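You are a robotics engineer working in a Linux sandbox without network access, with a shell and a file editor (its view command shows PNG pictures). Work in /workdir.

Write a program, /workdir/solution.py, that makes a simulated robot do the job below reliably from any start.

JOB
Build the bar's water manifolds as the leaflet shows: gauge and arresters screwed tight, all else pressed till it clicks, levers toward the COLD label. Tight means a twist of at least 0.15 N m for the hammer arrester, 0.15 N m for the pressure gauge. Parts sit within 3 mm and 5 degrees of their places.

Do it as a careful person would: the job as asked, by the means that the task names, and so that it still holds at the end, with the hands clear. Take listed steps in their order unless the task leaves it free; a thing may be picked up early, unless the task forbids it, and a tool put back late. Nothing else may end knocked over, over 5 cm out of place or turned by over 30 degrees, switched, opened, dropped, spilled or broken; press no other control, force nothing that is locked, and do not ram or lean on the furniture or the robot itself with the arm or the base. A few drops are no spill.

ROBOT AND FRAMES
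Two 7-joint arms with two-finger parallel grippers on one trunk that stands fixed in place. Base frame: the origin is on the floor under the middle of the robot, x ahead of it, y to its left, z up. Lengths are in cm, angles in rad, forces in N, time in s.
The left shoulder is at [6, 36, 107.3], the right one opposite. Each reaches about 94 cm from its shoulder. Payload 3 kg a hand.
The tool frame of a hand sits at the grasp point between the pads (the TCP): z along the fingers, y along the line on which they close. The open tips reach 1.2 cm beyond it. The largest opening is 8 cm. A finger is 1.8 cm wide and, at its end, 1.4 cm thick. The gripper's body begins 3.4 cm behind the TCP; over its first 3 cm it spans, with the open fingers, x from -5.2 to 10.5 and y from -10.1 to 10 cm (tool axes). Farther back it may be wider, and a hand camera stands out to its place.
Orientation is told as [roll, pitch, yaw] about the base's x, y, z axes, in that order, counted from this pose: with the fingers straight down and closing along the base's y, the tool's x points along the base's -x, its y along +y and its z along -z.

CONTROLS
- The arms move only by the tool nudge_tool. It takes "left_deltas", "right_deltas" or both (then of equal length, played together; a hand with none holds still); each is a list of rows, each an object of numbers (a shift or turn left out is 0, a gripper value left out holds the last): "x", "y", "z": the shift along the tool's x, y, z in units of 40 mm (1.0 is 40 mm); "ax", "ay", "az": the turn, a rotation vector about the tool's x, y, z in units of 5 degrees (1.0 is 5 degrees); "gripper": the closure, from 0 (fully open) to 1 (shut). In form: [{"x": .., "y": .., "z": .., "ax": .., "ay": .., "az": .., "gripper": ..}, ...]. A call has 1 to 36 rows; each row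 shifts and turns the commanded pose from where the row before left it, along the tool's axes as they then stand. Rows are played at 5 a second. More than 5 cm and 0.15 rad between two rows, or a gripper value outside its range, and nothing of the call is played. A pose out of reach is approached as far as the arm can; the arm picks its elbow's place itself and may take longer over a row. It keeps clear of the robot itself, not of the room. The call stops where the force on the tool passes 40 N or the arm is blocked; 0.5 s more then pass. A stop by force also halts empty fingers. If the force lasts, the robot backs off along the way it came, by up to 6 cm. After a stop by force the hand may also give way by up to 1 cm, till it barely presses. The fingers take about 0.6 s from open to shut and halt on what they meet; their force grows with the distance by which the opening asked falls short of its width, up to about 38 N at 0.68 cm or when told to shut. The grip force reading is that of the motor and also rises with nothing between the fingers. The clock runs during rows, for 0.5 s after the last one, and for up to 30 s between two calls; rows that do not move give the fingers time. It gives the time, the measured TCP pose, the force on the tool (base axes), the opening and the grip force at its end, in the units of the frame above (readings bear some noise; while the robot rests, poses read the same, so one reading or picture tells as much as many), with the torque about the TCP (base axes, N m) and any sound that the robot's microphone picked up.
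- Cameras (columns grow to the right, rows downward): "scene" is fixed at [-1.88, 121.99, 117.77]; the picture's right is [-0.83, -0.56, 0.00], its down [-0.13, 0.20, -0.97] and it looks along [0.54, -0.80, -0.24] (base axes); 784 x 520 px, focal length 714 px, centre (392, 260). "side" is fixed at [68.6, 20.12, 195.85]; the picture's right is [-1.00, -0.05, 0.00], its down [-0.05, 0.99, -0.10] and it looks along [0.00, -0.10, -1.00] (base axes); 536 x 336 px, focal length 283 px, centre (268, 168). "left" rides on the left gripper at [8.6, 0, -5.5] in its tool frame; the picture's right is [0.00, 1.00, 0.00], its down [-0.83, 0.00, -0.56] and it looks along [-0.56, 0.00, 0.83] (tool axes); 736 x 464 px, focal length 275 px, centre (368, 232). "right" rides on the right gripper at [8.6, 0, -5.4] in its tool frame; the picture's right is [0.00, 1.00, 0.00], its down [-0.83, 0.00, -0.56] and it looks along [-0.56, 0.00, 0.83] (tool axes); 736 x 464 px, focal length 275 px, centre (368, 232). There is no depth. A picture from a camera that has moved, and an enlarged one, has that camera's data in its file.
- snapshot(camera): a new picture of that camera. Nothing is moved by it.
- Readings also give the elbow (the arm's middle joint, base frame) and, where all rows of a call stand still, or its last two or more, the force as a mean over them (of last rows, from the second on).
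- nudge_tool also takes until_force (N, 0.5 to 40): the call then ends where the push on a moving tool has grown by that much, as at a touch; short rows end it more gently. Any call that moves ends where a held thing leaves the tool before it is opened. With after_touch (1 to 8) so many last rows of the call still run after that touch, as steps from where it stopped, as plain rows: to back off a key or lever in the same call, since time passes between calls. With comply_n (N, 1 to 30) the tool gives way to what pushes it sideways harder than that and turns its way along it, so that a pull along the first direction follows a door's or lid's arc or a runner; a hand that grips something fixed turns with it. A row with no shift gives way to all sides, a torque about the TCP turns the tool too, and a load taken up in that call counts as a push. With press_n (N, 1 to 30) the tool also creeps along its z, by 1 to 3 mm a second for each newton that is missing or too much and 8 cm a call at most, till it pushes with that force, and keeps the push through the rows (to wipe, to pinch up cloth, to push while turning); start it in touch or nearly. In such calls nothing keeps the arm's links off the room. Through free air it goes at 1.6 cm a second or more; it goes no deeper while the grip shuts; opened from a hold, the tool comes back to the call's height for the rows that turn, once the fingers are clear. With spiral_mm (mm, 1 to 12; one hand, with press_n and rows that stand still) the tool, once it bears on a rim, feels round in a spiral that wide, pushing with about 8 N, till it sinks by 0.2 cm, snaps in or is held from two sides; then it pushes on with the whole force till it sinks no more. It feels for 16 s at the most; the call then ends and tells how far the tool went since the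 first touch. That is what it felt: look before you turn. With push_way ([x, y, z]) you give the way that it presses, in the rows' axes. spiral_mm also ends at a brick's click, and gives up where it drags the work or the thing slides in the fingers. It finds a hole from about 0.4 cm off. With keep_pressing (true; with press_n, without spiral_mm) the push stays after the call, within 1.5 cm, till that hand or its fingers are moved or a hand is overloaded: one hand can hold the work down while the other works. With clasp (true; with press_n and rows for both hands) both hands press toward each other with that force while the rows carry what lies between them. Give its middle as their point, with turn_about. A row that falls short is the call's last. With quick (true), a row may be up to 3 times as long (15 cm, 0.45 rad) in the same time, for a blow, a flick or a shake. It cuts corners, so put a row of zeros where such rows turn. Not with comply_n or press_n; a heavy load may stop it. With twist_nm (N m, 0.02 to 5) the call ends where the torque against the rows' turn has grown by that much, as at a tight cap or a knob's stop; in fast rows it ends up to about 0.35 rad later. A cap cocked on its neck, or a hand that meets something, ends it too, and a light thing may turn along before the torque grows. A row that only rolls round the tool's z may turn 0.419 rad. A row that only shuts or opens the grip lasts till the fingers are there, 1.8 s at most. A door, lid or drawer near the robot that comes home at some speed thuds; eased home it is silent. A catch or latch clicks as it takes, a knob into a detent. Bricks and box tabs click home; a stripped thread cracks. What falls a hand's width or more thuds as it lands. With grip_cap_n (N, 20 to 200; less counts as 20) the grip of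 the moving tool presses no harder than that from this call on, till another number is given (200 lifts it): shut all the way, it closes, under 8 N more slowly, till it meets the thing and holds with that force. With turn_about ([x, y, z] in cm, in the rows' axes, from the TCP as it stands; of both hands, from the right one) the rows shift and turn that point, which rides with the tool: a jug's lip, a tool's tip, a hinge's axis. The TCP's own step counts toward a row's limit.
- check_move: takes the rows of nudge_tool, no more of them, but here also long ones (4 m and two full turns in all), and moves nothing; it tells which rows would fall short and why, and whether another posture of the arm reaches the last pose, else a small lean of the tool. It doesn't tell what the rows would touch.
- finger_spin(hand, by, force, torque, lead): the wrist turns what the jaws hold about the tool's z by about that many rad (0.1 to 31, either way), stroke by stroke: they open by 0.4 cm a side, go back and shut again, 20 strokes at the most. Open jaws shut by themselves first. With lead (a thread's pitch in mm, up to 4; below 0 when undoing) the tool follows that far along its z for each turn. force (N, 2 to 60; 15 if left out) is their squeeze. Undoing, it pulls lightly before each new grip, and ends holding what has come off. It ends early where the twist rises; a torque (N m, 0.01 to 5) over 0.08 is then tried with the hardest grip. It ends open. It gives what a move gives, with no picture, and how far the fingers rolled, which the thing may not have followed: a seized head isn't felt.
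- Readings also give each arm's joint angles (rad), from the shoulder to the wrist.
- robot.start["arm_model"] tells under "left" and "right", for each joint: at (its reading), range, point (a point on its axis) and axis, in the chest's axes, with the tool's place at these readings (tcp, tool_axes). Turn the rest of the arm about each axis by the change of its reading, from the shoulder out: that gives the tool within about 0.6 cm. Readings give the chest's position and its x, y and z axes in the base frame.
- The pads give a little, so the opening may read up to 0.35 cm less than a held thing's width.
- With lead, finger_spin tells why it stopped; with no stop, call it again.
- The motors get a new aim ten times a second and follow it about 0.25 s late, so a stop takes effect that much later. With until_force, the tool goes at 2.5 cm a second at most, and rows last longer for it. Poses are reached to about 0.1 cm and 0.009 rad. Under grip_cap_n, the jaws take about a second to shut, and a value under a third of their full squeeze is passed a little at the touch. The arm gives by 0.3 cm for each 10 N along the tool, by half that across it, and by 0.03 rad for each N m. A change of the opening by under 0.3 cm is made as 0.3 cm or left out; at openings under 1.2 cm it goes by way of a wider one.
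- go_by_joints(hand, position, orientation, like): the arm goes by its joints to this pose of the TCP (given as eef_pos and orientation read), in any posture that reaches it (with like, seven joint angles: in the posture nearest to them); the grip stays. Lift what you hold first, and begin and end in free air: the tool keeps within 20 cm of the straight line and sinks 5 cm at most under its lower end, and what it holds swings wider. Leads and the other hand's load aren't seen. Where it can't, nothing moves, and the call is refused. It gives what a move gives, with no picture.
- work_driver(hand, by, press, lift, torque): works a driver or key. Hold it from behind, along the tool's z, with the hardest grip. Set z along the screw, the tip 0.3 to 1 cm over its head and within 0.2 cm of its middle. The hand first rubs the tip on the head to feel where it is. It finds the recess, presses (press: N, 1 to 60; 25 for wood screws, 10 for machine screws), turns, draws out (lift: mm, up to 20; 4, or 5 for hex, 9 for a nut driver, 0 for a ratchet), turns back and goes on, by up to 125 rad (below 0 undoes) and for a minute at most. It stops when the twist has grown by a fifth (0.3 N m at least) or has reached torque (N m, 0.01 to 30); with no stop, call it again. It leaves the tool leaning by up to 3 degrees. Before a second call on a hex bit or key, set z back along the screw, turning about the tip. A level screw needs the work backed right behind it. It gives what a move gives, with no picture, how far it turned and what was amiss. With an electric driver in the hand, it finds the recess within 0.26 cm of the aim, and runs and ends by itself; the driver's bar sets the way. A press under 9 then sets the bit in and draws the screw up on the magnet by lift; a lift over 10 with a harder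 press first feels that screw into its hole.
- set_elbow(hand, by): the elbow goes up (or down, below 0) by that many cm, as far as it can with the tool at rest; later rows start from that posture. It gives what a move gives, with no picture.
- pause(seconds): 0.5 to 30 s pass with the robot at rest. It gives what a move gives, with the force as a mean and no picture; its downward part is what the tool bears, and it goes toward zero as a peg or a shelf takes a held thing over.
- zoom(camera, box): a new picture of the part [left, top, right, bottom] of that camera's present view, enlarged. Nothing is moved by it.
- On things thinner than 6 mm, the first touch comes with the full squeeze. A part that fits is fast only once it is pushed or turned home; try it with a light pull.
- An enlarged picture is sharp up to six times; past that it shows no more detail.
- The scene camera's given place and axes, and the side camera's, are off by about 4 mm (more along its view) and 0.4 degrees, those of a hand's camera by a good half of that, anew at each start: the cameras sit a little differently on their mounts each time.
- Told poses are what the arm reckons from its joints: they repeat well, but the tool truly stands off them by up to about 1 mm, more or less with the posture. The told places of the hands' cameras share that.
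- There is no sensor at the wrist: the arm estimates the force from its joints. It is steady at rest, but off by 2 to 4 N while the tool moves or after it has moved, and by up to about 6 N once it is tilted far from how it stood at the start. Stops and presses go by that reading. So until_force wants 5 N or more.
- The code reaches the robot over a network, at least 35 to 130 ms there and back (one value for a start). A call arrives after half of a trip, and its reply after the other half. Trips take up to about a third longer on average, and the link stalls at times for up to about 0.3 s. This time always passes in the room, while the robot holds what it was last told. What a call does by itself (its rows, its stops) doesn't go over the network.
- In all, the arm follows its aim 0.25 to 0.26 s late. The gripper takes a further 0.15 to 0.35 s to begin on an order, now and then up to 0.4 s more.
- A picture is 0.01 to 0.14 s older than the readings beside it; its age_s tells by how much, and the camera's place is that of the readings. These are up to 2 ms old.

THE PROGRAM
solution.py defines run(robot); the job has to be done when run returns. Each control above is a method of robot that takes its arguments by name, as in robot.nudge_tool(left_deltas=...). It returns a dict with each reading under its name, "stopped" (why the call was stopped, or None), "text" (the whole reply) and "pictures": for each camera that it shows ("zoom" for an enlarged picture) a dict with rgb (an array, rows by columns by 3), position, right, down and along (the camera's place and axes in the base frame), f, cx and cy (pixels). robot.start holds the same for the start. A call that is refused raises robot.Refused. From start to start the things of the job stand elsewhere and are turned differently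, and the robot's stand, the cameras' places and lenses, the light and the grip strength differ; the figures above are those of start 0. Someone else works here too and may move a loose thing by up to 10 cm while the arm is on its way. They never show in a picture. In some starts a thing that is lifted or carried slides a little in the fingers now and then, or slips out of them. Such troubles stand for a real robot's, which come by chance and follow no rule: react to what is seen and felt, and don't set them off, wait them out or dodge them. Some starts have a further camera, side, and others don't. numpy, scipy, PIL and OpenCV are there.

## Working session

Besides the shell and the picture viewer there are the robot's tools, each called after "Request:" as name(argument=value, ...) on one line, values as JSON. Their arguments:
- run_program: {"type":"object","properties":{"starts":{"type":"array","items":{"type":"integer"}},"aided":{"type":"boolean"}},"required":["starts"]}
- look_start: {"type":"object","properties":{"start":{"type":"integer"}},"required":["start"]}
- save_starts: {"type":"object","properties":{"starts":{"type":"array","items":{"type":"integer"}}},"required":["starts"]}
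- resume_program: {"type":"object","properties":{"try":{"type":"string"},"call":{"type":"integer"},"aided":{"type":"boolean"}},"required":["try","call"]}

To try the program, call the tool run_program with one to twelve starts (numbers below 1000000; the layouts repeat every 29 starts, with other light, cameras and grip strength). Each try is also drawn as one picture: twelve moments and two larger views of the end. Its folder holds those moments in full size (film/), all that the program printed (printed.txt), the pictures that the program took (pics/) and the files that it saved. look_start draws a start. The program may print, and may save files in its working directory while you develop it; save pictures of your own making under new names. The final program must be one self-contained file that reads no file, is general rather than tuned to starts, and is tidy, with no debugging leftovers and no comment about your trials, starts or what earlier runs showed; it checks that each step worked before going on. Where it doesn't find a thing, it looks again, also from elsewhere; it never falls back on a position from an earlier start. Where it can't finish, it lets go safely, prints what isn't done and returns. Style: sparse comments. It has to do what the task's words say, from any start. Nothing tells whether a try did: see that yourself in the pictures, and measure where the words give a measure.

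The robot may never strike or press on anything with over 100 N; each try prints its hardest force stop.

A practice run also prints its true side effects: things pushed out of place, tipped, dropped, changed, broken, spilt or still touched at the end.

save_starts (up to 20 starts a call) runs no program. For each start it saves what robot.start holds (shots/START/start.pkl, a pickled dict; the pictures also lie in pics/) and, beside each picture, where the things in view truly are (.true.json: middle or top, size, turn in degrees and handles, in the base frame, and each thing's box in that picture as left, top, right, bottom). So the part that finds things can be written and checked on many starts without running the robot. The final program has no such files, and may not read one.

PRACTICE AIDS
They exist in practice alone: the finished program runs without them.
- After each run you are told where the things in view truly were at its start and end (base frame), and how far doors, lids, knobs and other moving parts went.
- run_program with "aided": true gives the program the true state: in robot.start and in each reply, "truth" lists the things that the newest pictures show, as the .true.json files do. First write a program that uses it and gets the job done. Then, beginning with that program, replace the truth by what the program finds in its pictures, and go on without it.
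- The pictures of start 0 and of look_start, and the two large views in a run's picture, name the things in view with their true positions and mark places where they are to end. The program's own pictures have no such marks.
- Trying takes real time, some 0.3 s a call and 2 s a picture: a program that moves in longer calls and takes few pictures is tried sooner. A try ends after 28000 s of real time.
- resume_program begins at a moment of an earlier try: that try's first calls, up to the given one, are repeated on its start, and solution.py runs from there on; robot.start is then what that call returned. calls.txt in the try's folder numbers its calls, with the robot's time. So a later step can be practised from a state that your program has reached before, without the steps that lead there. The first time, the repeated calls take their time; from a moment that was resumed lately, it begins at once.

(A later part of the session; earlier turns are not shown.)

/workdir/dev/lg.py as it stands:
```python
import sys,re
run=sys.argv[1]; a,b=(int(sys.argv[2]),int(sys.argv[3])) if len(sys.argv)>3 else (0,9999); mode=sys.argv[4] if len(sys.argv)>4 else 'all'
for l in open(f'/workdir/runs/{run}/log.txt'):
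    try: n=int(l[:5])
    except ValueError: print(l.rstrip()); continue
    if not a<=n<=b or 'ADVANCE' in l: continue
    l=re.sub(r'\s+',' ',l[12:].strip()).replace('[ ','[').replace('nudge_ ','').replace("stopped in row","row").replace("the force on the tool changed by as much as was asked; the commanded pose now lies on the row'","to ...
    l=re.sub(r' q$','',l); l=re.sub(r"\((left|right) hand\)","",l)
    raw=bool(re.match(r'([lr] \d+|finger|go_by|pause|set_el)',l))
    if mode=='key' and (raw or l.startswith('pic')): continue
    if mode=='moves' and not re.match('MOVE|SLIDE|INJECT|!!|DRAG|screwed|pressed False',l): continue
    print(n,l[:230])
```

Request:
run_program(starts=[137,166,114,115,116,117,118,119,120,121,122,123], aided=true)

```text
start 137: the program ran to its end; ended at 2124 s after 885 calls; force stops 12, the hardest at 73 N; side effects: none; picture: runs/047_start137/film.png
truly, at the start (base frame, cm): manifold board middle [71.6, 10.1, 75.3], turned -89.0 degrees; hot manifold middle [85.8, 13.4, 75.8], turned 91.0 degrees; hot valve middle [57.8, 32.4, 75.1], turned -99.0 degrees; pipe stub middle [80.5, -18.2, 79.0], turned -88.0 degrees; hot valve middle [63.1, 40.5, 75.2], turned -160.0 degrees; pipe stub middle [74.7, -24.4, 79.0], turned -88.0 degrees; hot valve middle [68.9, 53.9, 75.1], turned 171.0 degrees; pipe stub middle [80.9, -30.2, 79.0], turned -88.0 degrees; hammer arrester middle [62.7, -11.9, 75.3], turned 10.0 degrees; cold manifold middle [54.4, 7.9, 77.3], turned 101.0 degrees; cold valve middle [87.2, 44.7, 75.1], turned 79.0 degrees; pipe stub middle [74.5, -18.4, 79.0], turned -88.0 degrees; cold valve middle [68.6, 39.4, 75.2], turned -28.0 degrees; pipe stub middle [80.7, -24.2, 79.0], turned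 -88.0 degrees; cold valve middle [60.4, 50.4, 75.1], turned -54.0 degrees; pipe stub middle [74.9, -30.4, 79.0], turned -88.0 degrees
truly, at the end (base frame, cm): manifold board middle [62.3, 2.0, 75.3], turned -15.0 degrees; hot manifold middle [66.5, 5.0, 79.1], turned -15.0 degrees; hot valve middle [68.5, 3.8, 83.4], turned -14.0 degrees; pipe stub middle [58.1, 7.3, 88.6], turned -51.0 degrees; hot valve middle [63.2, 5.3, 83.4], turned -15.0 degrees; pipe stub middle [63.4, 5.9, 88.6], turned -66.0 degrees; hot valve middle [57.9, 6.7, 83.4], turned -15.0 degrees; pipe stub middle [68.7, 4.4, 88.6], turned 36.0 degrees; hammer arrester middle [73.0, -5.1, 84.5], turned 4.0 degrees; cold manifold middle [61.3, -1.8, 79.1], turned -15.0 degrees; cold valve middle [66.4, -3.9, 83.4], turned -15.0 degrees; pipe stub middle [56.0, -0.4, 88.6], turned -65.0 degrees; cold valve middle [61.1, -2.4, 83.4], turned -15.0 degrees; pipe stub middle [61.3, -1.8, 88.6], turned 41.0 degrees; cold valve middle [55.8, -1.0, 83.4], turned -15.0 degrees; pipe stub middle [66.5, -3.3, 88.6], turned -112.0 degrees
72: the cold manifold has to go the other way round
99: the hot manifold is not where it was
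227: the arrester sits askew in the fingers
228: the right hand met something on its way
229: the right hand met something on its way
230: the right hand met something on its way
287: the hot stub has been moved
312: the cold stub has been moved
314: the hot stub has been moved
883: Both manifolds are built.
calls 883 clock 2124 real 1956 cpu 131

start 166: the program ran to its end; ended at 1367 s after 537 calls; force stops 0; side effects: none; picture: runs/047_start166/film.png
truly, at the start (base frame, cm): manifold board middle [71.6, 10.1, 75.3], turned -89.0 degrees; hot manifold middle [85.8, 13.4, 75.8], turned 91.0 degrees; hot valve middle [57.8, 32.4, 75.1], turned -99.0 degrees; pipe stub middle [80.5, -18.2, 79.0], turned -88.0 degrees; hot valve middle [63.1, 40.5, 75.2], turned -160.0 degrees; pipe stub middle [74.7, -24.4, 79.0], turned -88.0 degrees; hot valve middle [68.9, 53.9, 75.1], turned 171.0 degrees; pipe stub middle [80.9, -30.2, 79.0], turned -88.0 degrees; hammer arrester middle [62.7, -11.9, 75.3], turned 10.0 degrees; cold manifold middle [54.4, 7.9, 77.3], turned 101.0 degrees; cold valve middle [87.2, 44.7, 75.1], turned 79.0 degrees; pipe stub middle [74.5, -18.4, 79.0], turned -88.0 degrees; cold valve middle [68.6, 39.4, 75.2], turned -28.0 degrees; pipe stub middle [80.7, -24.2, 79.0], turned -88.0 degrees; cold valve middle [60.4, 50.4, 75.1], turned -54.0 degrees; pipe stub middle [74.9, -30.4, 79.0], turned -88.0 degrees
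truly, at the end (base frame, cm): manifold board middle [57.9, 8.5, 75.3], turned -85.0 degrees; hot manifold middle [62.2, 5.6, 79.1], turned -85.0 degrees; hot valve middle [60.8, 14.2, 83.4], turned -84.0 degrees; pipe stub middle [61.9, 8.8, 88.6], turned -85.0 degrees; hot valve middle [61.3, 8.8, 83.4], turned -84.0 degrees; pipe stub middle [61.4, 14.3, 88.6], turned -85.0 degrees; hot valve middle [61.8, 3.3, 83.4], turned -86.0 degrees; pipe stub middle [62.4, 3.4, 88.6], turned -85.0 degrees; hammer arrester middle [55.0, -4.0, 84.5], turned -57.0 degrees; cold manifold middle [53.9, 8.1, 79.1], turned -85.0 degrees; cold valve middle [52.8, 13.5, 83.4], turned -85.0 degrees; pipe stub middle [53.5, 13.6, 88.6], turned -86.0 degrees; cold valve middle [53.3, 8.1, 83.4], turned -85.0 degrees; pipe stub middle [53.9, 8.1, 88.6], turned -85.0 degrees; cold valve middle [53.8, 2.6, 83.4], turned -84.0 degrees; pipe stub middle [54.4, 2.6, 88.6], turned -85.0 degrees
70: the cold manifold has to go the other way round
535: Both manifolds are built.
calls 535 clock 1366 real 1386 cpu 51

start 114: the program ran to its end; ended at 1625 s after 685 calls; force stops 0; side effects: none; picture: runs/047_start114/film.png
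truly, at the start (base frame, cm): manifold board middle [70.0, -5.0, 75.3], turned -90.0 degrees; hot manifold middle [85.4, 28.3, 75.8], turned -15.0 degrees; hot valve middle [48.6, 8.0, 75.1], turned 80.0 degrees; pipe stub middle [77.2, -34.9, 79.0], turned -85.0 degrees; hot valve middle [55.4, 29.3, 75.1], turned 168.0 degrees; pipe stub middle [71.8, -41.4, 79.0], turned -85.0 degrees; hot valve middle [69.8, 27.5, 75.1], turned -6.0 degrees; pipe stub middle [78.3, -46.8, 79.0], turned -85.0 degrees; hammer arrester middle [54.4, -17.8, 75.3], turned 169.0 degrees; cold manifold middle [56.1, 3.4, 77.3], turned 92.0 degrees; cold valve middle [84.0, 5.2, 75.1], turned -89.0 degrees; pipe stub middle [71.2, -35.4, 79.0], turned -85.0 degrees; cold valve middle [71.6, 40.4, 75.1], turned -18.0 degrees; pipe stub middle [77.8, -40.8, 79.0], turned -85.0 degrees; cold valve middle [65.1, 18.6, 75.1], turned 5.0 degrees; pipe stub middle [72.3, -47.3, 79.0], turned -85.0 degrees
truly, at the end (base frame, cm): manifold board middle [69.9, -5.1, 75.3], turned -90.0 degrees; hot manifold middle [73.9, -8.4, 79.1], turned -91.0 degrees; hot valve middle [73.3, -5.1, 83.4], turned -90.0 degrees; pipe stub middle [74.0, 0.4, 88.6], turned -91.0 degrees; hot valve middle [73.3, -10.7, 83.4], turned -88.0 degrees; pipe stub middle [73.9, -5.1, 88.6], turned -91.0 degrees; hot valve middle [73.4, 0.4, 83.4], turned -90.0 degrees; pipe stub middle [73.9, -10.6, 88.6], turned -91.0 degrees; hammer arrester middle [65.9, -17.3, 84.5], turned -79.0 degrees; cold manifold middle [65.9, -5.1, 79.1], turned -90.0 degrees; cold valve middle [65.3, -10.6, 83.4], turned -92.0 degrees; pipe stub middle [66.0, 0.4, 88.6], turned -91.0 degrees; cold valve middle [65.3, 0.4, 83.4],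 turned -90.0 degrees; pipe stub middle [65.9, -5.1, 88.6], turned -75.0 degrees; cold valve middle [65.3, -5.1, 83.4], turned -89.0 degrees; pipe stub middle [65.9, -10.6, 88.6], turned -90.0 degrees
65: the cold manifold has to go the other way round
129: the gauge does not sit in the right hand as it should
131: the gauge does not sit in the right hand as it should
133: the gauge does not sit in the right hand as it should
135: the gauge does not sit in the right hand as it should
426: the hot valve slipped out of the right hand
456: the hot valve slipped out of the right hand
513: the hot valve has to go the other way round
514: the hot valve slipped out of the right hand
683: Both manifolds are built.
calls 683 clock 1625 real 1572 cpu 70

start 115: the program ran to its end; ended at 1263 s after 479 calls; force stops 0; side effects: none; picture: runs/047_start115/film.png
truly, at the start (base frame, cm): manifold board middle [75.9, 2.8, 75.3], turned -87.0 degrees; hot manifold middle [68.5, 47.5, 75.8], turned 115.0 degrees; hot valve middle [52.4, 29.5, 75.1], turned 20.0 degrees; pipe stub middle [77.1, -21.9, 79.0], turned -90.0 degrees; hot valve middle [61.7, 29.1, 75.1], turned -107.0 degrees; pipe stub middle [71.1, -27.9, 79.0], turned -90.0 degrees; hot valve middle [76.5, 29.5, 75.1], turned 79.0 degrees; pipe stub middle [77.1, -33.9, 79.0], turned -90.0 degrees; hammer arrester middle [68.7, -43.2, 75.3], turned 147.0 degrees; cold manifold middle [50.9, 1.6, 77.3], turned -91.0 degrees; cold valve middle [59.3, 19.0, 75.1], turned -143.0 degrees; pipe stub middle [71.1, -21.9, 79.0], turned -90.0 degrees; cold valve middle [61.5, 10.5, 75.1], turned -63.0 degrees; pipe stub middle [77.1, -27.9, 79.0], turned -90.0 degrees; cold valve middle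 [54.8, 53.5, 75.1], turned -69.0 degrees; pipe stub middle [71.1, -33.9, 79.0], turned -90.0 degrees
truly, at the end (base frame, cm): manifold board middle [60.3, 4.4, 75.3], turned -93.0 degrees; hot manifold middle [64.1, 0.9, 79.1], turned -93.0 degrees; hot valve middle [63.4, -1.3, 83.4], turned -93.0 degrees; pipe stub middle [64.5, 9.7, 88.6], turned -93.0 degrees; hot valve middle [63.7, 4.2, 83.4], turned -92.0 degrees; pipe stub middle [64.3, 4.2, 88.6], turned -93.0 degrees; hot valve middle [63.9, 9.7, 83.4], turned -94.0 degrees; pipe stub middle [64.0, -1.3, 88.6], turned -63.0 degrees; hammer arrester middle [63.7, -8.0, 84.5], turned -54.0 degrees; cold manifold middle [56.3, 4.6, 79.1], turned -93.0 degrees; cold valve middle [55.4, -0.9, 83.4], turned -93.0 degrees; pipe stub middle [56.6, 10.1, 88.6], turned -93.0 degrees; cold valve middle [55.7, 4.6, 83.4], turned -93.0 degrees; pipe stub middle [56.3, 4.6, 88.6], turned -93.0 degrees; cold valve middle [56.0, 10.1, 83.4], turned -92.0 degrees; pipe stub middle [56.0, -0.9, 88.6], turned -93.0 degrees
477: Both manifolds are built.
calls 477 clock 1262 real 1263 cpu 47

start 116: the program ran to its end; ended at 1355 s after 529 calls; force stops 0; side effects: none; picture: runs/047_start116/film.png
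truly, at the start (base frame, cm): manifold board middle [78.4, 3.1, 75.3], turned -87.0 degrees; hot manifold middle [94.2, 37.9, 75.8], turned -3.0 degrees; hot valve middle [60.2, 33.0, 75.1], turned -156.0 degrees; pipe stub middle [80.7, -23.9, 79.0], turned -115.0 degrees; hot valve middle [71.8, 28.6, 75.1], turned 70.0 degrees; pipe stub middle [72.7, -26.8, 79.0], turned -115.0 degrees; hot valve middle [80.0, 29.0, 75.1], turned -178.0 degrees; pipe stub middle [75.6, -34.8, 79.0], turned -115.0 degrees; hammer arrester middle [62.7, -17.4, 75.3], turned -77.0 degrees; cold manifold middle [61.9, 9.1, 77.3], turned 97.0 degrees; cold valve middle [79.7, 60.0, 75.1], turned -48.0 degrees; pipe stub middle [75.3, -21.4, 79.0], turned -115.0 degrees; cold valve middle [65.3, 43.4, 75.1], turned -98.0 degrees; pipe stub middle [78.1, -29.4, 79.0], turned -115.0 degrees; cold valve middle [90.1, 50.1, 75.1], turned 59.0 degrees; pipe stub middle [70.2, -32.2, 79.0], turned -115.0 degrees
truly, at the end (base frame, cm): manifold board middle [64.7, 3.2, 75.3], turned -87.0 degrees; hot manifold middle [68.9, 0.2, 79.1], turned -87.0 degrees; hot valve middle [68.4, -2.1, 83.4], turned -88.0 degrees; pipe stub middle [68.7, 3.4, 88.6], turned -117.0 degrees; hot valve middle [67.9, 8.9, 83.4], turned -87.0 degrees; pipe stub middle [68.5, 8.9, 88.6], turned -117.0 degrees; hot valve middle [68.1, 3.4, 83.4], turned -87.0 degrees; pipe stub middle [69.0, -2.0, 88.6], turned -118.0 degrees; hammer arrester middle [69.3, -8.8, 84.5], turned 77.0 degrees; cold manifold middle [60.7, 3.1, 79.1], turned -88.0 degrees; cold valve middle [60.1, 3.0, 83.4], turned -88.0 degrees; pipe stub middle [60.5, 8.6, 88.6], turned -117.0 degrees; cold valve middle [60.3, -2.5, 83.4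], turned -89.0 degrees; pipe stub middle [60.7, 3.1, 88.6], turned -118.0 degrees; cold valve middle [59.9, 8.5, 83.4], turned -87.0 degrees; pipe stub middle [61.0, -2.4, 88.6], turned -87.0 degrees
50: the cold manifold has to go the other way round
527: Both manifolds are built.
calls 527 clock 1354 real 1364 cpu 52

start 117: the program ran to its end; ended at 1241 s after 471 calls; force stops 1, the hardest at 108 N; side effects: none; picture: runs/047_start117/film.png
truly, at the start (base frame, cm): manifold board middle [68.2, 12.7, 75.3], turned -92.0 degrees; hot manifold middle [82.4, 44.5, 75.8], turned -3.0 degrees; hot valve middle [66.0, 46.0, 75.1], turned -22.0 degrees; pipe stub middle [84.6, -13.8, 79.0], turned -98.0 degrees; hot valve middle [47.2, 12.9, 75.1], turned 110.0 degrees; pipe stub middle [77.9, -18.9, 79.0], turned -98.0 degrees; hot valve middle [74.4, 58.0, 75.1], turned -9.0 degrees; pipe stub middle [83.0, -25.7, 79.0], turned -98.0 degrees; hammer arrester middle [68.8, -12.8, 75.3], turned 135.0 degrees; cold manifold middle [54.7, 13.6, 77.3], turned -91.0 degrees; cold valve middle [54.8, 35.7, 75.1], turned -19.0 degrees; pipe stub middle [78.7, -13.0, 79.0], turned -98.0 degrees; cold valve middle [83.0, 30.2, 75.1], turned -50.0 degrees; pipe stub middle [83.8, -19.7, 79.0], turned -98.0 degrees; cold valve middle [61.7, 56.6, 75.1], turned 0.0 degrees; pipe stub middle [77.1, -24.9, 79.0], turned -98.0 degrees
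truly, at the end (base frame, cm): manifold board middle [54.7, 13.0, 75.3], turned -88.0 degrees; hot manifold middle [58.8, 9.9, 79.1], turned -88.0 degrees; hot valve middle [57.9, 18.6, 83.4], turned -88.0 degrees; pipe stub middle [59.0, 7.7, 88.6], turned -103.0 degrees; hot valve middle [58.3, 7.6, 83.4], turned -89.0 degrees; pipe stub middle [58.5, 18.6, 88.6], turned -103.0 degrees; hot valve middle [58.1, 13.1, 83.4], turned -88.0 degrees; pipe stub middle [58.7, 13.1, 88.6], turned -103.0 degrees; hammer arrester middle [59.2, 0.9, 84.5], turned -66.0 degrees; cold manifold middle [50.7, 12.8, 79.1], turned -88.0 degrees; cold valve middle [49.9, 18.3, 83.4], turned -89.0 degrees; pipe stub middle [50.5, 18.3, 88.6], turned -102.0 degrees; cold valve middle [50.3, 7.3, 83.4], turned -88.0 degrees; pipe stub middle [50.9, 7.3, 88.6], turned -102.0 degrees; cold valve middle [50.1, 12.8, 83.4], turned -88.0 degrees; pipe stub middle [50.7, 12.8, 88.6], turned -103.0 degrees
144: the right hand met something on its way
469: Both manifolds are built.
calls 469 clock 1241 real 1252 cpu 46

start 118: the program ran to its end; ended at 1490 s after 587 calls; force stops 0; side effects: none; picture: runs/047_start118/film.png
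truly, at the start (base frame, cm): manifold board middle [67.7, -6.0, 75.3], turned -85.0 degrees; hot manifold middle [78.3, 35.0, 75.8], turned -129.0 degrees; hot valve middle [62.0, 19.1, 75.1], turned 62.0 degrees; pipe stub middle [72.1, -34.1, 79.0], turned -85.0 degrees; hot valve middle [84.3, 1.3, 75.1], turned -130.0 degrees; pipe stub middle [66.7, -40.7, 79.0], turned -85.0 degrees; hot valve middle [48.0, 19.7, 75.1], turned -168.0 degrees; pipe stub middle [73.2, -46.1, 79.0], turned -85.0 degrees; hammer arrester middle [50.1, -25.7, 75.3], turned -29.0 degrees; cold manifold middle [49.4, -5.4, 77.3], turned -92.0 degrees; cold valve middle [72.7, 19.8, 75.1], turned -90.0 degrees; pipe stub middle [66.1, -34.7, 79.0], turned -85.0 degrees; cold valve middle [52.9, 29.5, 75.1], turned -32.0 degrees; pipe stub middle [72.7, -40.1, 79.0], turned -85.0 degrees; cold valve middle [56.7, 37.7, 75.1], turned -76.0 degrees; pipe stub middle [67.3, -46.6, 79.0], turned -85.0 degrees
truly, at the end (base frame, cm): manifold board middle [67.5, -6.0, 75.3], turned -86.0 degrees; hot manifold middle [71.7, -8.9, 79.1], turned -86.0 degrees; hot valve middle [70.8, -5.7, 83.4], turned -86.0 degrees; pipe stub middle [71.1, -0.2, 88.6], turned -86.0 degrees; hot valve middle [70.4, -0.2, 83.4], turned -85.0 degrees; pipe stub middle [71.5, -5.6, 88.6], turned -71.0 degrees; hot valve middle [71.3, -11.2, 83.4], turned -84.0 degrees; pipe stub middle [71.9, -11.1, 88.6], turned -86.0 degrees; hammer arrester middle [72.4, -17.8, 84.5], turned -55.0 degrees; cold manifold middle [63.5, -6.3, 79.1], turned -86.0 degrees; cold valve middle [63.3, -11.8, 83.4], turned -85.0 degrees; pipe stub middle [63.1, -0.8, 88.6], turned -85.0 degrees; cold valve middle [62.4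, -0.8, 83.4], turned -86.0 degrees; pipe stub middle [63.5, -6.3, 88.6], turned -86.0 degrees; cold valve middle [62.9, -6.3, 83.4], turned -86.0 degrees; pipe stub middle [63.9, -11.7, 88.6], turned -86.0 degrees
64: the hot manifold has been moved
162: the arrester slipped out of the right hand
236: the cold valve slipped out of the left hand
310: the cold valve has to go the other way round
370: the cold valve slipped out of the left hand
585: Both manifolds are built.
calls 585 clock 1490 real 1501 cpu 68

start 119: the program ran to its end; ended at 1249 s after 472 calls; force stops 0; side effects: none; picture: runs/047_start119/film.png
truly, at the start (base frame, cm): manifold board middle [70.5, -5.7, 75.3], turned -88.0 degrees; hot manifold middle [86.0, 33.5, 75.8], turned -54.0 degrees; hot valve middle [85.8, -7.3, 75.1], turned 20.0 degrees; pipe stub middle [82.5, -33.4, 79.0], turned -70.0 degrees; hot valve middle [49.5, -6.6, 75.1], turned -41.0 degrees; pipe stub middle [78.9, -41.1, 79.0], turned -70.0 degrees; hot valve middle [61.4, 26.3, 75.1], turned 27.0 degrees; pipe stub middle [86.5, -44.7, 79.0], turned -70.0 degrees; hammer arrester middle [64.4, -34.3, 75.3], turned -50.0 degrees; cold manifold middle [56.3, -6.5, 77.3], turned -89.0 degrees; cold valve middle [50.9, 24.7, 75.1], turned 160.0 degrees; pipe stub middle [76.8, -35.4, 79.0], turned -70.0 degrees; cold valve middle [60.5, 17.5, 75.1], turned 81.0 degrees; pipe stub middle [84.5, -39.0, 79.0], turned -70.0 degrees; cold valve middle [53.6, 37.8, 75.1], turned 78.0 degrees; pipe stub middle [80.9, -46.7, 79.0], turned -70.0 degrees
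truly, at the end (base frame, cm): manifold board middle [70.4, -5.7, 75.3], turned -89.0 degrees; hot manifold middle [74.4, -8.9, 79.1], turned -89.0 degrees; hot valve middle [73.6, -0.2, 83.4], turned -91.0 degrees; pipe stub middle [74.3, -0.2, 88.6], turned -73.0 degrees; hot valve middle [73.8, -5.7, 83.4], turned -88.0 degrees; pipe stub middle [74.4, -5.6, 88.6], turned -74.0 degrees; hot valve middle [73.8, -11.2, 83.4], turned -87.0 degrees; pipe stub middle [74.4, -11.1, 88.6], turned -74.0 degrees; hammer arrester middle [66.6, -18.0, 84.5], turned -89.0 degrees; cold manifold middle [66.4, -5.8, 79.1], turned -89.0 degrees; cold valve middle [65.8, -5.8, 83.4], turned -89.0 degrees; pipe stub middle [66.3, -0.3, 88.6], turned -74.0 degrees; cold valve middle [65.6, -0.3, 83.4], turned -89.0 degrees; pipe stub middle [66.5, -11.3, 88.6], turned -74.0 degrees; cold valve middle [65.9, -11.3, 83.4], turned -89.0 degrees; pipe stub middle [66.4, -5.8, 88.6], turned -75.0 degrees
470: Both manifolds are built.
calls 470 clock 1249 real 1267 cpu 47

start 120: the program ran to its end; ended at 1413 s after 550 calls; force stops 0; side effects: none; picture: runs/047_start120/film.png
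truly, at the start (base frame, cm): manifold board middle [69.8, 4.3, 75.3], turned -90.0 degrees; hot manifold middle [82.0, 44.4, 75.8], turned 92.0 degrees; hot valve middle [57.8, 28.0, 75.1], turned 50.0 degrees; pipe stub middle [81.7, -25.3, 79.0], turned -116.0 degrees; hot valve middle [66.4, 48.0, 75.1], turned 67.0 degrees; pipe stub middle [73.7, -28.1, 79.0], turned -116.0 degrees; hot valve middle [72.7, 37.0, 75.1], turned -97.0 degrees; pipe stub middle [76.5, -36.1, 79.0], turned -116.0 degrees; hammer arrester middle [50.0, -14.5, 75.3], turned -115.0 degrees; cold manifold middle [51.7, 7.5, 77.3], turned -100.0 degrees; cold valve middle [76.9, 28.2, 75.1], turned 83.0 degrees; pipe stub middle [76.3, -22.7, 79.0], turned -116.0 degrees; cold valve middle [52.0, 44.1, 75.1], turned 26.0 degrees; pipe stub middle [79.1, -30.7, 79.0], turned -116.0 degrees; cold valve middle [52.5, 35.8, 75.1], turned 75.0 degrees; pipe stub middle [71.1, -33.5, 79.0], turned -116.0 degrees
truly, at the end (base frame, cm): manifold board middle [60.1, 6.1, 75.3], turned -90.0 degrees; hot manifold middle [64.1, 2.8, 79.1], turned -90.0 degrees; hot valve middle [63.5, 0.6, 83.4], turned -90.0 degrees; pipe stub middle [64.1, 0.6, 88.6], turned 76.0 degrees; hot valve middle [63.5, 11.6, 83.4], turned -90.0 degrees; pipe stub middle [64.1, 11.6, 88.6], turned -120.0 degrees; hot valve middle [63.5, 6.1, 83.4], turned -89.0 degrees; pipe stub middle [64.1, 6.1, 88.6], turned -121.0 degrees; hammer arrester middle [56.0, -6.1, 84.5], turned -35.0 degrees; cold manifold middle [56.1, 6.1, 79.1], turned -91.0 degrees; cold valve middle [55.5, 11.6, 83.4], turned -90.0 degrees; pipe stub middle [56.2, 11.6, 88.6], turned -121.0 degrees; cold valve middle [55.5, 6.1, 83.4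], turned -90.0 degrees; pipe stub middle [56.1, 0.6, 88.6], turned -120.0 degrees; cold valve middle [55.4, 0.6, 83.4], turned -89.0 degrees; pipe stub middle [56.1, 6.1, 88.6], turned -121.0 degrees
102: the arrester slipped out of the left hand
277: the cold valve slipped out of the left hand
322: the cold valve slipped out of the left hand
459: the hot stub slipped out of the right hand
548: Both manifolds are built.
calls 548 clock 1412 real 1385 cpu 59

start 121: the program ran to its end; ended at 1497 s after 593 calls; force stops 0; side effects: none; picture: runs/047_start121/film.png
truly, at the start (base frame, cm): manifold board middle [73.6, 9.8, 75.3], turned -85.0 degrees; hot manifold middle [89.5, 47.1, 75.8], turned -14.0 degrees; hot valve middle [61.9, 36.9, 75.1], turned 121.0 degrees; pipe stub middle [79.3, -15.8, 79.0], turned -77.0 degrees; hot valve middle [91.9, 30.2, 75.1], turned -137.0 degrees; pipe stub middle [74.8, -23.0, 79.0], turned -77.0 degrees; hot valve middle [70.4, 44.3, 75.1], turned 82.0 degrees; pipe stub middle [82.0, -27.5, 79.0], turned -77.0 degrees; hammer arrester middle [64.5, -33.8, 75.3], turned -136.0 degrees; cold manifold middle [58.3, 6.8, 77.3], turned -96.0 degrees; cold valve middle [50.6, 27.7, 75.1], turned 64.0 degrees; pipe stub middle [73.5, -17.2, 79.0], turned -77.0 degrees; cold valve middle [61.8, 44.7, 75.1], turned -53.0 degrees; pipe stub middle [80.7, -21.7, 79.0], turned -77.0 degrees; cold valve middle [56.3, 59.9, 75.1], turned -114.0 degrees; pipe stub middle [76.2, -28.9, 79.0], turned -77.0 degrees
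truly, at the end (base frame, cm): manifold board middle [55.9, 10.3, 75.3], turned -80.0 degrees; hot manifold middle [60.4, 7.8, 79.1], turned -80.0 degrees; hot valve middle [59.3, 10.8, 83.4], turned -80.0 degrees; pipe stub middle [59.0, 16.4, 88.6], turned -80.0 degrees; hot valve middle [60.2, 5.4, 83.4], turned -79.0 degrees; pipe stub middle [59.9, 11.0, 88.6], turned -80.0 degrees; hot valve middle [58.4, 16.3, 83.4], turned -79.0 degrees; pipe stub middle [60.8, 5.5, 88.6], turned -50.0 degrees; hammer arrester middle [54.1, -2.4, 84.5], turned -82.0 degrees; cold manifold middle [52.0, 9.6, 79.1], turned -80.0 degrees; cold valve middle [52.3, 4.1, 83.4], turned -80.0 degrees; pipe stub middle [51.1, 15.0, 88.6], turned -65.0 degrees; cold valve middle [51.4, 9.5, 83.4], turned -81.0 degrees; pipe stub middle [52.0, 9.6, 88.6], turned -80.0 degrees; cold valve middle [50.5, 14.9, 83.4], turned -79.0 degrees; pipe stub middle [53.0, 4.2, 88.6], turned -80.0 degrees
151: the arrester does not enter its seat
155: something is in the way under the arrester
186: the arrester slipped out of the right hand
366: the cold valve slipped out of the left hand
407: the cold valve has to go the other way round
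591: Both manifolds are built.
calls 591 clock 1496 real 1506 cpu 62

start 122: the program ran to its end; ended at 1300 s after 513 calls; force stops 0; side effects: none; picture: runs/047_start122/film.png
truly, at the start (base frame, cm): manifold board middle [73.4, -6.1, 75.3], turned -91.0 degrees; hot manifold middle [68.4, 32.0, 75.8], turned -88.0 degrees; hot valve middle [47.8, 1.5, 75.1], turned -68.0 degrees; pipe stub middle [72.1, -31.2, 79.0], turned -91.0 degrees; hot valve middle [52.9, 13.0, 75.1], turned -13.0 degrees; pipe stub middle [66.0, -37.1, 79.0], turned -91.0 degrees; hot valve middle [53.4, 34.5, 75.1], turned 7.0 degrees; pipe stub middle [71.9, -43.2, 79.0], turned -91.0 degrees; hammer arrester middle [89.2, -35.4, 75.3], turned 1.0 degrees; cold manifold middle [59.5, -6.7, 77.3], turned 89.0 degrees; cold valve middle [51.7, 45.2, 75.1], turned 59.0 degrees; pipe stub middle [66.1, -31.1, 79.0], turned -91.0 degrees; cold valve middle [84.4, 28.0, 75.1], turned -93.0 degrees; pipe stub middle [72.0, -37.2, 79.0], turned -91.0 degrees; cold valve middle [53.8, 25.0, 75.1], turned 129.0 degrees; pipe stub middle [65.9, -43.1, 79.0], turned -91.0 degrees
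truly, at the end (base frame, cm): manifold board middle [67.7, -4.7, 75.3], turned -95.0 degrees; hot manifold middle [71.4, -8.2, 79.1], turned -95.0 degrees; hot valve middle [71.1, -5.0, 83.4], turned -93.0 degrees; pipe stub middle [72.1, 0.5, 88.6], turned -95.0 degrees; hot valve middle [70.6, -10.4, 83.4], turned -96.0 degrees; pipe stub middle [71.7, -5.0, 88.6], turned -94.0 degrees; hot valve middle [71.5, 0.5, 83.4], turned -94.0 degrees; pipe stub middle [71.3, -10.5, 88.6], turned -95.0 degrees; hammer arrester middle [62.7, -16.5, 84.5], turned -54.0 degrees; cold manifold middle [63.7, -4.3, 79.1], turned -95.0 degrees; cold valve middle [62.6, -9.8, 83.4], turned -95.0 degrees; pipe stub middle [64.2, 1.2, 88.6], turned -95.0 degrees; cold valve middle [63.5, 1.2, 83.4], turned -95.0 degrees; pipe stub middle [63.7, -4.3, 88.6], turned -94.0 degrees; cold valve middle [63.1, -4.3, 83.4], turned -95.0 degrees; pipe stub middle [63.3, -9.8, 88.6], turned -95.0 degrees
52: the cold manifold has to go the other way round
511: Both manifolds are built.
calls 511 clock 1300 real 1320 cpu 50

start 123: the program ran to its end; ended at 1319 s after 498 calls; force stops 0; side effects: none; picture: runs/047_start123/film.png
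truly, at the start (base frame, cm): manifold board middle [72.2, -3.7, 75.3], turned -90.0 degrees; hot manifold middle [83.5, 24.5, 75.8], turned 175.0 degrees; hot valve middle [64.5, 24.2, 75.1], turned 138.0 degrees; pipe stub middle [76.0, -29.6, 79.0], turned -80.0 degrees; hot valve middle [49.8, 23.6, 75.1], turned -74.0 degrees; pipe stub middle [71.1, -36.6, 79.0], turned -80.0 degrees; hot valve middle [50.1, 30.2, 75.1], turned -102.0 degrees; pipe stub middle [78.1, -41.4, 79.0], turned -80.0 degrees; hammer arrester middle [86.5, -26.1, 75.3], turned 103.0 degrees; cold manifold middle [54.8, -9.3, 77.3], turned 86.0 degrees; cold valve middle [53.5, 10.1, 75.1], turned 85.0 degrees; pipe stub middle [70.1, -30.7, 79.0], turned -80.0 degrees; cold valve middle [50.1, 43.4, 75.1], turned -59.0 degrees; pipe stub middle [77.0, -35.5, 79.0], turned -80.0 degrees; cold valve middle [61.5, 36.6, 75.1], turned 143.0 degrees; pipe stub middle [72.2, -42.5, 79.0], turned -80.0 degrees
truly, at the end (base frame, cm): manifold board middle [66.3, -4.0, 75.3], turned -90.0 degrees; hot manifold middle [70.3, -7.2, 79.1], turned -90.0 degrees; hot valve middle [69.7, -4.0, 83.4], turned -89.0 degrees; pipe stub middle [70.3, 1.5, 88.6], turned -75.0 degrees; hot valve middle [69.7, 1.5, 83.4], turned -88.0 degrees; pipe stub middle [70.3, -4.0, 88.6], turned -75.0 degrees; hot valve middle [69.7, -9.5, 83.4], turned -91.0 degrees; pipe stub middle [70.4, -9.5, 88.6], turned -75.0 degrees; hammer arrester middle [62.4, -16.2, 84.5], turned -59.0 degrees; cold manifold middle [62.3, -4.0, 79.1], turned -90.0 degrees; cold valve middle [61.7, 1.5, 83.4], turned -90.0 degrees; pipe stub middle [62.3, 1.5, 88.6], turned -75.0 degrees; cold valve middle [61.7, -4.0, 83.4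], turned -90.0 degrees; pipe stub middle [62.3, -4.0, 88.6], turned -74.0 degrees; cold valve middle [61.7, -9.5, 83.4], turned -89.0 degrees; pipe stub middle [62.4, -9.5, 88.6], turned -45.0 degrees
84: the cold manifold has to go the other way round
496: Both manifolds are built.
calls 496 clock 1318 real 1318 cpu 49
```

```bash
cd /workdir; python dev/lg.py 047_start117 128 152 all | cut -c1-260 | grep -v " pic "
```

```text
128 r 3 [66.0, -28.29, 85.32] F [-2.8, -1.1, 0.3] w 3.98
128 MOVE right arrester [66.11 -27.87 78.12] -> [51.37 0.65 80.4 ] lean 0>0 skew 0 cost 0.0
129 r 18 [66.12, -27.83, 85.54] F [-1.0, -0.8, -0.3] w 7.99 q [0.2 0.48 -0.07 2.01 0.06 0.66 -2.78]
130 locate arrester [0.83] [66. -27.86 78.12] moved [-0.11 0.01 0. ] 0.0 TRUE [2.8 15.06 -2.8 ] tilt 90/0
131 r 4 [65.95, -27.75, 84.6] F [-1.5, 1.0, -0.5] w 3.98
132 r 9 {uf: 9} [66.02, -27.84, 80.56] F [-0.5, -0.7, -0.1] w 3.98 q [0.19 0.58 -0.05 1.99 0.05 0.58 -2.78]
133 r 1 [66.01, -27.85, 80.56] F [-0.7, -0.7, -0.6] w 2.55
134 r 1 [65.97, -27.83, 81.39] F [-1.1, -0.7, -3.5] w 2.55
135 r 1 [65.97, -27.85, 82.02] F [-0.5, -1.3, -1.8] w 2.55
136 r 17 [51.36, 0.63, 89.66] F [0.1, 0.7, -1.8] w 2.55 q [0.6 0.34 0.08 2.1 -0.05 0.7 -2.21]
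137 in hand 0.63x111 0.61x119 0.62x122 0.63x118 0.62x109 0.62x121 0.56x123 0.57x119 [-0.05 -0.05 -0.01] [0.36 0.01 -1.26] TRUE [17.45 -13.37 -11.87] tilt 90/0
137 locate board [1.13] [54.32 13.02 76.38] moved [-0.17 0.01 0. ] 0.4 TRUE [-0.03 -0.03 0.05] tilt 0/0
138 r 4 {uf: 10} [51.21, 0.81, 88.87] F [-0.7, 0.6, -2.3] w 2.55
139 r 13 {uf: 6} [51.13, 0.71, 87.73] F [-0.9, -1.0, -0.2] w 2.55 q [0.61 0.38 0.08 2.1 -0.05 0.66 -2.18] STOP row 7 : touchs line, as far along as t
139 lower: height 0.74
139 entered: height 0.74 off [-0.01 0.1 ]
140 finger r 0 {'by': 31, 'force': 25, 'torque': 0.3, 'lead': 1.75} [51.0, 0.73, 87.11] F [-0.5, 0.5, -1.0] w 3.96 q {'fingers rolled': 20.246, 'strokes': 7}
141 finger r 0 {'by': 31, 'force': 25, 'torque': 0.3, 'lead': 1.75} [50.95, 0.67, 87.0] F [-0.9, 0.5, -1.1] w 3.96 q {'fingers rolled': 4.869, 'strokes': 9} STOP the twist at the wrist rose to the torque asked for
141 screwed True height 0.01
142 r 1 [50.95, 0.67, 87.0] F [-0.9, 0.5, -1.0] w 5.46
143 r 3 [50.95, 0.6, 91.51] F [-0.2, 0.3, -0.7] w 5.46
143 MOVE right arrester [68.77 -12.72 75.28] -> [66. -32. 74.] lean 42>48 skew 0 cost 5.1
144 r 29 [68.57, -12.27, 85.25] F [0.3, 1.1, 1.4] w 7.94 q [1.45 1.13 -1.07 1.9 0.4 0.48 -1.93] {'the right forearm leant on something, up to 28 N': ''} STOP row 29 : the force on the tool passed its limit at 108 N (the readings are f
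144 !! the right hand met something on its way
144 MOVE right arrester [68.77 -12.72 75.28] -> [68.06 -25.57 75.28] lean 0>0 skew 0 cost 4.2
145 r 27 [66.94, -11.01, 80.34] F [-1.3, 2.1, -1.3] w 7.94 q [1.27 1.18 -1.1 1.68 1.18 1.1 0.56] {'the right forearm leant on something, up to 14 N': ''}
146 set_el r 0 {'by': 10.044314663893601} [66.91, -11.0, 80.39] F [-2.3, 0.6, -0.6] w 7.94 q [0.63 0.73 -0.26 1.76 0.27 0.7 1. ]
147 locate arrester [1.18] [68.73 -12.82 75.28] moved [-0.04 -0.09 0. ] 0.1 TRUE [0.06 0.03 0.02] tilt 90/90
148 r 4 [66.95, -11.11, 79.37] F [-0.5, 0.1, -0.5] w 4.05
149 r 9 {uf: 9} [66.94, -11.05, 75.38] F [-2.0, 1.7, 0.9] w 4.05 q [0.61 0.83 -0.23 1.73 0.3 0.62 0.98]
150 r 1 [66.93, -11.05, 75.39] F [-2.0, 1.9, 1.0] w 2.46
151 r 1 [66.91, -11.09, 76.1] F [-0.3, 1.4, -2.0] w 2.46
152 r 1 [66.91, -11.12, 76.9] F [-0.4, -0.6, -2.4] w 2.46
```

```bash
cd /workdir; python dev/lg.py 047_start137 88 125 all | cut -c1-200 | grep -v " pic "; echo ...; python dev/lg.py 047_start137 125 330 key | cut -c1-170 | head -60
```

```text
88 in hand 0.70x433 [0. 0.04 -0.03] [-0.01 -0.08 0.01] TRUE [-0.04 0.04 -0.01] tilt 0/0
88 locate board [1.34] [71.59 10.11 74.93] moved [-0.02 -0.03 0. ] 0.0 TRUE [0. 0.01 0.05] tilt 0/0
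89 l 5 {uf: 10} [67.56, 10.05, 82.34] F [0.2, -1.9, -2.8] w 1.58
90 l 10 {uf: 6} [67.55, 10.07, 81.62] F [-0.2, -1.6, -1.9] w 1.58 q [0.12 0.73 0.31 1.72 -0.31 0.73 -2.54] STOP row 7 : touchs line, as far along as th
90 lower: height 0.50
91 l 3 {'press_n': 9, 'push_way': [-0.0, -0.0, 1.0], 'spiral_mm': 4} [67.52, 10.09, 81.28] F [-2.5, -6.4, 4.8] w 1.58 q {'the left tool went since the first touch': [-0.04, 0.02, -0.33]}
91 entered: height 0.16 off [-0.08 0. ]
92 l 6 {'press_n': 16, 'push_way': [-0.0, -0.0, 1.0]} [67.47, 10.13, 81.27] F [2.3, -6.8, 12.3] w 1.58
93 l 6 {'press_n': 23, 'push_way': [-0.0, -0.0, 1.0]} [67.44, 10.13, 81.17] F [1.2, -6.8, 19.2] w 1.58 q HEARD snap
94 l 6 {'press_n': 6, 'push_way': [-0.0, -0.0, 1.0]} [67.44, 10.13, 81.17] F [-1.9, -5.4, 2.9] w 1.58
94 pressed True height 0.05
95 l 1 [67.45, 10.13, 81.19] F [1.4, -1.8, -0.3] w 3.07
96 l 3 [67.6, 10.4, 85.36] F [0.9, -1.2, 0.1] w 3.07
96 MOVE left hot manifold [65.97 63.93 75.8 ] -> [60.8 64. 74. ] lean 42>48 skew 0 cost 3.8
97 l 36 [64.2, 59.75, 87.69] F [-2.5, -1.6, -0.3] w 7.97 q [-0.38 0.68 -0.2 1.6 0.68 1.32 0.09]
98 l 9 [63.67, 66.98, 80.8] F [-2.0, -3.0, 0.0] w 7.97 q [-0.49 0.98 -0.24 1.28 0.76 1.48 0.59]
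99 locate hot manifold [0.02, 1.09, 0.9, 0.47, 0.81] LOST [65.97 63.93 75.8 ] moved [0. 0. 0.] 0.0 TRUE [-4.69 5.76 0. ] tilt 90/90
99 !! the hot manifold is not where it was
100 l 29 [65.96, 70.1, 91.02] F [-0.4, -1.8, -0.2] w 7.97 q [-0.51 0.61 -0.01 1.62 0.01 0.92 -2.1 ]
102 l 18 [60.68, 60.71, 91.01] F [-0.8, -1.2, 0.9] w 7.97 q [-0.07 0.39 -0.37 2.02 0.2 0.77 -0.04]
104 l 14 [69.06, 58.58, 91.02] F [-1.0, -1.6, 0.1] w 7.97 q [0.14 0.63 -0.57 1.71 0.41 0.93 1.5 ]
105 locate hot manifold [0.02, 1.18, 0.53, 0.81, 1.19, 0.85, 0.8, 0.72] [61.04 70.09 75.8 ] moved [-4.89 6.21 0. ] 0.8 TRUE [-0.05 -0.1 0. ] tilt 90/90
105 MOVE left hot manifold [61.04 70.09 75.8 ] -> [60.8 64. 74. ] lean 42>48 skew 0 cost 3.8
106 l 12 [58.55, 73.18, 80.88] F [-1.2, -2.2, 1.2] w 7.97 q [-0.59 0.98 -0.26 1.27 0.71 1.53 0.53]
107 locate hot manifold [1.25] [61.07 70.1 75.8 ] moved [0.02 0. 0. ] 0.1 TRUE [-0.08 -0.11 0. ] tilt 90/90
108 l 4 [58.63, 73.17, 79.76] F [-1.7, -1.6, 0.7] w 3.1
109 l 9 {uf: 9} [58.72, 73.24, 75.77] F [-2.0, -0.8, 0.3] w 3.1 q [-0.61 1.1 -0.24 1.2 0.72 1.5 0.51]
110 l 1 [58.72, 73.25, 75.76] F [-2.5, -0.9, -0.3] w 1.56
111 l 1 [58.77, 73.25, 76.5] F [-1.7, -1.9, -4.1] w 1.56
112 l 1 [58.75, 73.24, 77.19] F [-1.6, -1.9, -3.1] w 1.56
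113 l 27 [66.29, 63.99, 81.17] F [-2.3, -2.5, -2.9] w 1.56 q [-0.8 1.04 0.27 1.21 0.44 1.43 -2.33]
114 in hand 0.69x475 [0.08 0.03 0.02] [-0.15 -0.15 -0.25] TRUE [-0.1 -0.09 -0.04] tilt 0/0
115 l 4 {uf: 10} [66.32, 63.89, 80.31] F [-2.1, -2.4, -1.5] w 1.56
116 l 7 {uf: 5} [66.33, 63.94, 79.81] F [-1.5, -2.4, 1.1] w 1.56 q STOP row 6 : touchs line, as far along as th
116 lower: height 0.12
117 l 1 [66.33, 63.95, 79.81] F [-1.2, -2.3, 1.0] w 3.05
118 l 3 [66.26, 63.96, 84.27] F [-3.3, -2.1, 0.2] w 3.05
118 MOVE left hot manifold [64.06 64.01 76.49] -> [75.6 10.14 75.8 ] lean 0>0 skew 0 cost 0.6
119 l 8 [66.39, 63.99, 84.4] F [-2.4, -2.3, -0.4] w 7.99
120 locate hot manifold [1.2] [64.08 64.06 76.49] moved [0.02 0.07 0. ] 0.4 TRUE [-0.05 -0.06 0. ] tilt 0/0
121 l 4 [66.32, 63.89, 83.33] F [-1.3, -1.9, -0.1] w 3.05
122 l 9 {uf: 9} [66.35, 63.96, 79.39] F [-1.4, -3.4, 1.4] w 3.05 q [-0.44 0.74 0.01 1.73 -0.01 0.68 -2. ]
123 l 1 [66.33, 63.95, 79.4] F [-2.6, -4.2, 1.6] w 1.58
124 l 1 [66.34, 64.03, 80.08] F [-1.6, -3.9, -2.9] w 1.58
125 l 1 [66.38, 64.05, 80.92] F [-0.8, -2.9, -2.3] w 1.58
...
127 in hand 0.74x354 [-0.04 0.04 -0.02] [0.21 -0.15 0.14] TRUE [0.01 -0.02 -0.13] tilt 0/0
127 locate board [1.14] [70.58 10.19 75.72] moved [-0.06 0.09 0. ] 0.0 TRUE [-0.03 0.02 0.05] tilt 0/0
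129 lower: height 0.20
129 entered: height 0.20 off [-0.09 -0.06]
133 pressed True height 0.04
135 MOVE right gauge [51.83 -13.51 76.25] -> [56. -22. 74.] lean 0>0 skew 0 cost 1.5
138 locate gauge [1.04] [51.91 -13.62 76.25] moved [0.08 -0.12 0. ] 0.0 TRUE none
145 in hand 0.71x102 [-0.06 0.04 -0. ] [0.69 -0.18 0.01] TRUE none
147 lower: height 0.03
149 MOVE right arrester [62.86 -11.84 75.28] -> [59.88 -36. 75.28] lean 0>0 skew 0 cost 6.4
151 locate arrester [1.34] [62.82 -11.99 75.28] moved [-0.03 -0.16 0. ] 0.2 TRUE [-0.1 0.1 0.02] tilt 90/90
158 in hand 0.65x139 0.69x144 0.91x142 0.65x144 [-0.08 0.01 -0.01] [0.07 0.01 0.16] TRUE [-0.14 0.09 -0.05] tilt 91/90
160 lower: height 0.00
162 DRAG [-12. -4. 0.]
162 SLIDE left board [71.38 9.68 76.13] by [-12. -4.] w 1.6 lean 0
165 locate board [1.13] [71.42 9.72 76.13] moved [0.04 0.04 0. ] 0.2 TRUE [-0.08 -0.03 0.05] tilt 0/0
172 locate board [0.73] [59.69 6.25 76.13] moved [0.2 0.49 0. ] 4.6 TRUE [0.29 0.14 0.05] tilt 0/0
172 MOVE right gauge [55.88 -22.01 76.25] -> [54.79 18.58 80.4 ] lean 0>0 skew 0 cost 0.0
175 locate gauge [1.15] [55.95 -21.98 76.25] moved [0.07 0.02 0. ] 0.0 TRUE none
182 in hand 0.62x109 0.60x109 [-0.02 0.01 0.01] [-0.05 0.05 0.07] TRUE none
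182 locate board [1.21] [60.11 6.4 76.13] moved [0.4 0.16 0. ] 2.3 TRUE [-0.11 -0.02 0.05] tilt 0/0
184 in hand 0.62x108 0.60x108 [-0. 0. 0.] [-0.04 0.03 0.14] TRUE none
184 locate board [1.17] [60.12 6.4 76.13] moved [0. -0. 0.] 0.1 TRUE [-0.11 -0.01 0.05] tilt 0/0
186 lower: height 0.70
186 entered: height 0.70 off [-0.11 0.03]
188 screwed True height 0.09
190 MOVE right arrester [63.92 -36. 75.28] -> [66. -36. 74.] lean 30>60 skew 0 cost 4.5
192 locate arrester [0.78] [64. -35.75 75.28] moved [0.08 0.26 0. ] 0.2 TRUE [-0.08 0.05 0.02] tilt 90/90
200 in hand 0.95x38 0.94x36 1.00x38 0.97x37 [0.01 -0. -0.02] [0.01 0.02 -0.16] TRUE [-0.08 0.06 -0.16] tilt 1/0
202 lower: height 0.07
204 MOVE right arrester [65.93 -36.08 78.12] -> [57.78 -5.69 80.4 ] lean 0>0 skew 0 cost 0.0
206 locate arrester [1.08] [66.05 -36.09 78.12] moved [0.12 -0.01 0. ] 0.0 TRUE [-0.15 0.09 0. ] tilt 0/0
213 in hand 0.28x98 0.29x102 0.20x109 0.22x104 0.57x91 0.65x92 0.55x99 0.41x90 [0.29 0.01 1.19] [-0.16 0.01 -0.73] TRUE [-0.05 0.21 -0.34] tilt 1/0
213 locate board [1.17] [59.88 6.94 76.38] moved [-0.02 0.07 0. ] 0.2 TRUE [-0.19 0.02 0.05] tilt 0/0
215 in hand 0.51x92 0.60x98 0.49x103 0.45x95 0.58x81 0.63x91 0.58x98 0.49x91 [-0.01 0. 0. ] [-0.06 -0. -0.61] TRUE [-0.1 0.21 -0.39] tilt 1/0
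215 locate board [1.21] [59.9 6.95 76.38] moved [0.02 0.01 0. ] 0.0 TRUE [-0.21 0.01 0.05] tilt 0/0
217 lower: height 1.63
221 in hand 0.72x93 0.70x96 0.58x104 0.54x99 [0.42 -0.02 0.01] [1.6 -0.01 -2.56] TRUE [-0.03 0.35 -0.31] tilt 4/2
221 locate board [0.91] [59.93 7.04 76.38] moved [0.03 0.1 0. ] 1.1 TRUE [-0.14 -0.99 1.15] tilt 4/0
223 in hand 0.71x92 0.59x101 0.43x107 0.55x95 [-0.09 0.03 0. ] [0.1 -0.01 -2.19] TRUE [-0.11 0.25 -0.35] tilt 3/1
223 locate board [0.85] [60.12 7.5 76.38] moved [0.19 0.46 0. ] 0.4 TRUE [-0.23 -0.65 1.05] tilt 3/0
225 in hand 0.74x96 0.60x105 0.46x113 0.49x96 [0.05 0.01 0.01] [-0.01 -0.01 -1.98] TRUE [-0.05 0.25 -0.31] tilt 3/0
225 locate board [0.85] [60.28 7.94 76.38] moved [0.15 0.43 0. ] 0.0 TRUE [-0.28 -0.78 1.15] tilt 3/0
227 in hand 0.77x95 0.60x109 0.52x108 0.60x97 [0.02 0.01 0.01] [-0.15 -0.01 -1.69] TRUE [-0.08 0.31 -0.32] tilt 3/0
227 locate board [0.79] [60.33 8.24 76.38] moved [0.05 0.3 0. ] 0.3 TRUE [-0.24 -0.58 1.15] tilt 3/0
227 !! the arrester sits askew in the fingers
228 !! the right hand met something on its way
229 !! the right hand met something on its way
230 !! the right hand met something on its way
240 locate arrester [0.86, 1.21, 0.51, 0.6, 0.41, 1.16, 1.2, 1.19, 1.06] [73.56 -43.48 75.28] moved [10.37 -8. -5.29] 88.3 TRUE [-6.68 10.47 9.92] tilt 0/90
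240 locate hot stub [0.1, 0.65, 0.41, 0.46, 0.46, 0.7, 0.67, 0.63, 0.63] STRAY [85.5 -39.97 79.39] moved [5.92 -9.42 0.44] 19.2 TRUE [-1.16 -0.15 -0.21] tilt 0/19
240 locate cold stub [0.05, 0.63, 0.45, 0.69, 0.44, 0.82, 0.86, 0.34, 0.73] STRAY [64.9 -29.05 77.71] moved [-8.51 -0.68 6.51] 144.9 TRUE [16.93 -5.46 1.13] tilt 0/145
240 locate cold stub [0.0, 0.43, 0.59, 0.55, 0.41, 0.79, 0.8, 0.75, 0.81] STRAY [83.28 -35.11 79.3 ] moved [4. -11.36 0.39] 20.9 TRUE [-1.45 0.53 -0.12] tilt 0/21
240 locate hot stub [0.22, 0.62, 0.44, 0.39, 0.39, 0.4] LOST [74.79 -24.36 79.2 ] moved [0. 0. 0.] 0.0 TRUE [7.11 -10.24 -0. ] tilt 0/0
240 locate hot stub [0.01, 0.6, 0.26, 0.5, 0.34, 0.38, 0.42] LOST [80.61 -18.18 79.2 ] moved [0. 0. 0.] 0.0 TRUE [6.79 -14.02 -0. ] tilt 0/0
240 locate cold stub [0.04, 0.69, 0.7, 0.41, 0.51] LOST [74.61 -18.36 79.2 ] moved [0. 0. 0.] 0.0 TRUE [7.29 -16.24 -0. ] tilt 0/0
240 locate arrester [0.17, 0.53, 0.44, 0.54, 0.3, 1.08, 1.06, 1.04, 1.05] STRAY [67.03 -33.13 85.24] moved [-1.03 -9.45 5.84] 89.7 TRUE [-0.13 0.13 -0.02] tilt 0/0
246 locate hot stub [0.31, 0.5, 0.33, 0.6, 0.34, 0.8, 0.92, 0.84, 0.86] STRAY [87.65 -32.3 79.21] moved [13.02 -7.96 0.02] 2.2 TRUE [-0.26 0.1 -0.01] tilt 0/2
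246 locate cold stub [0.28, 0.43, 0.35, 0.56, 0.44, 0.46, 0.47] LOST [64.9 -29.05 77.71] moved [0. 0. 0.] 0.0 TRUE [16.93 -5.46 1.13] tilt 0/145
253 locate cold stub [0.2, 0.81, 0.69, 0.81, 0.53, 0.52, 0.84] STRAY [55.13 -15.21 78.89] moved [-7.88 17.34 -4.68] 107.4 TRUE [26.62 -19.46 0.21] tilt 0/59
```

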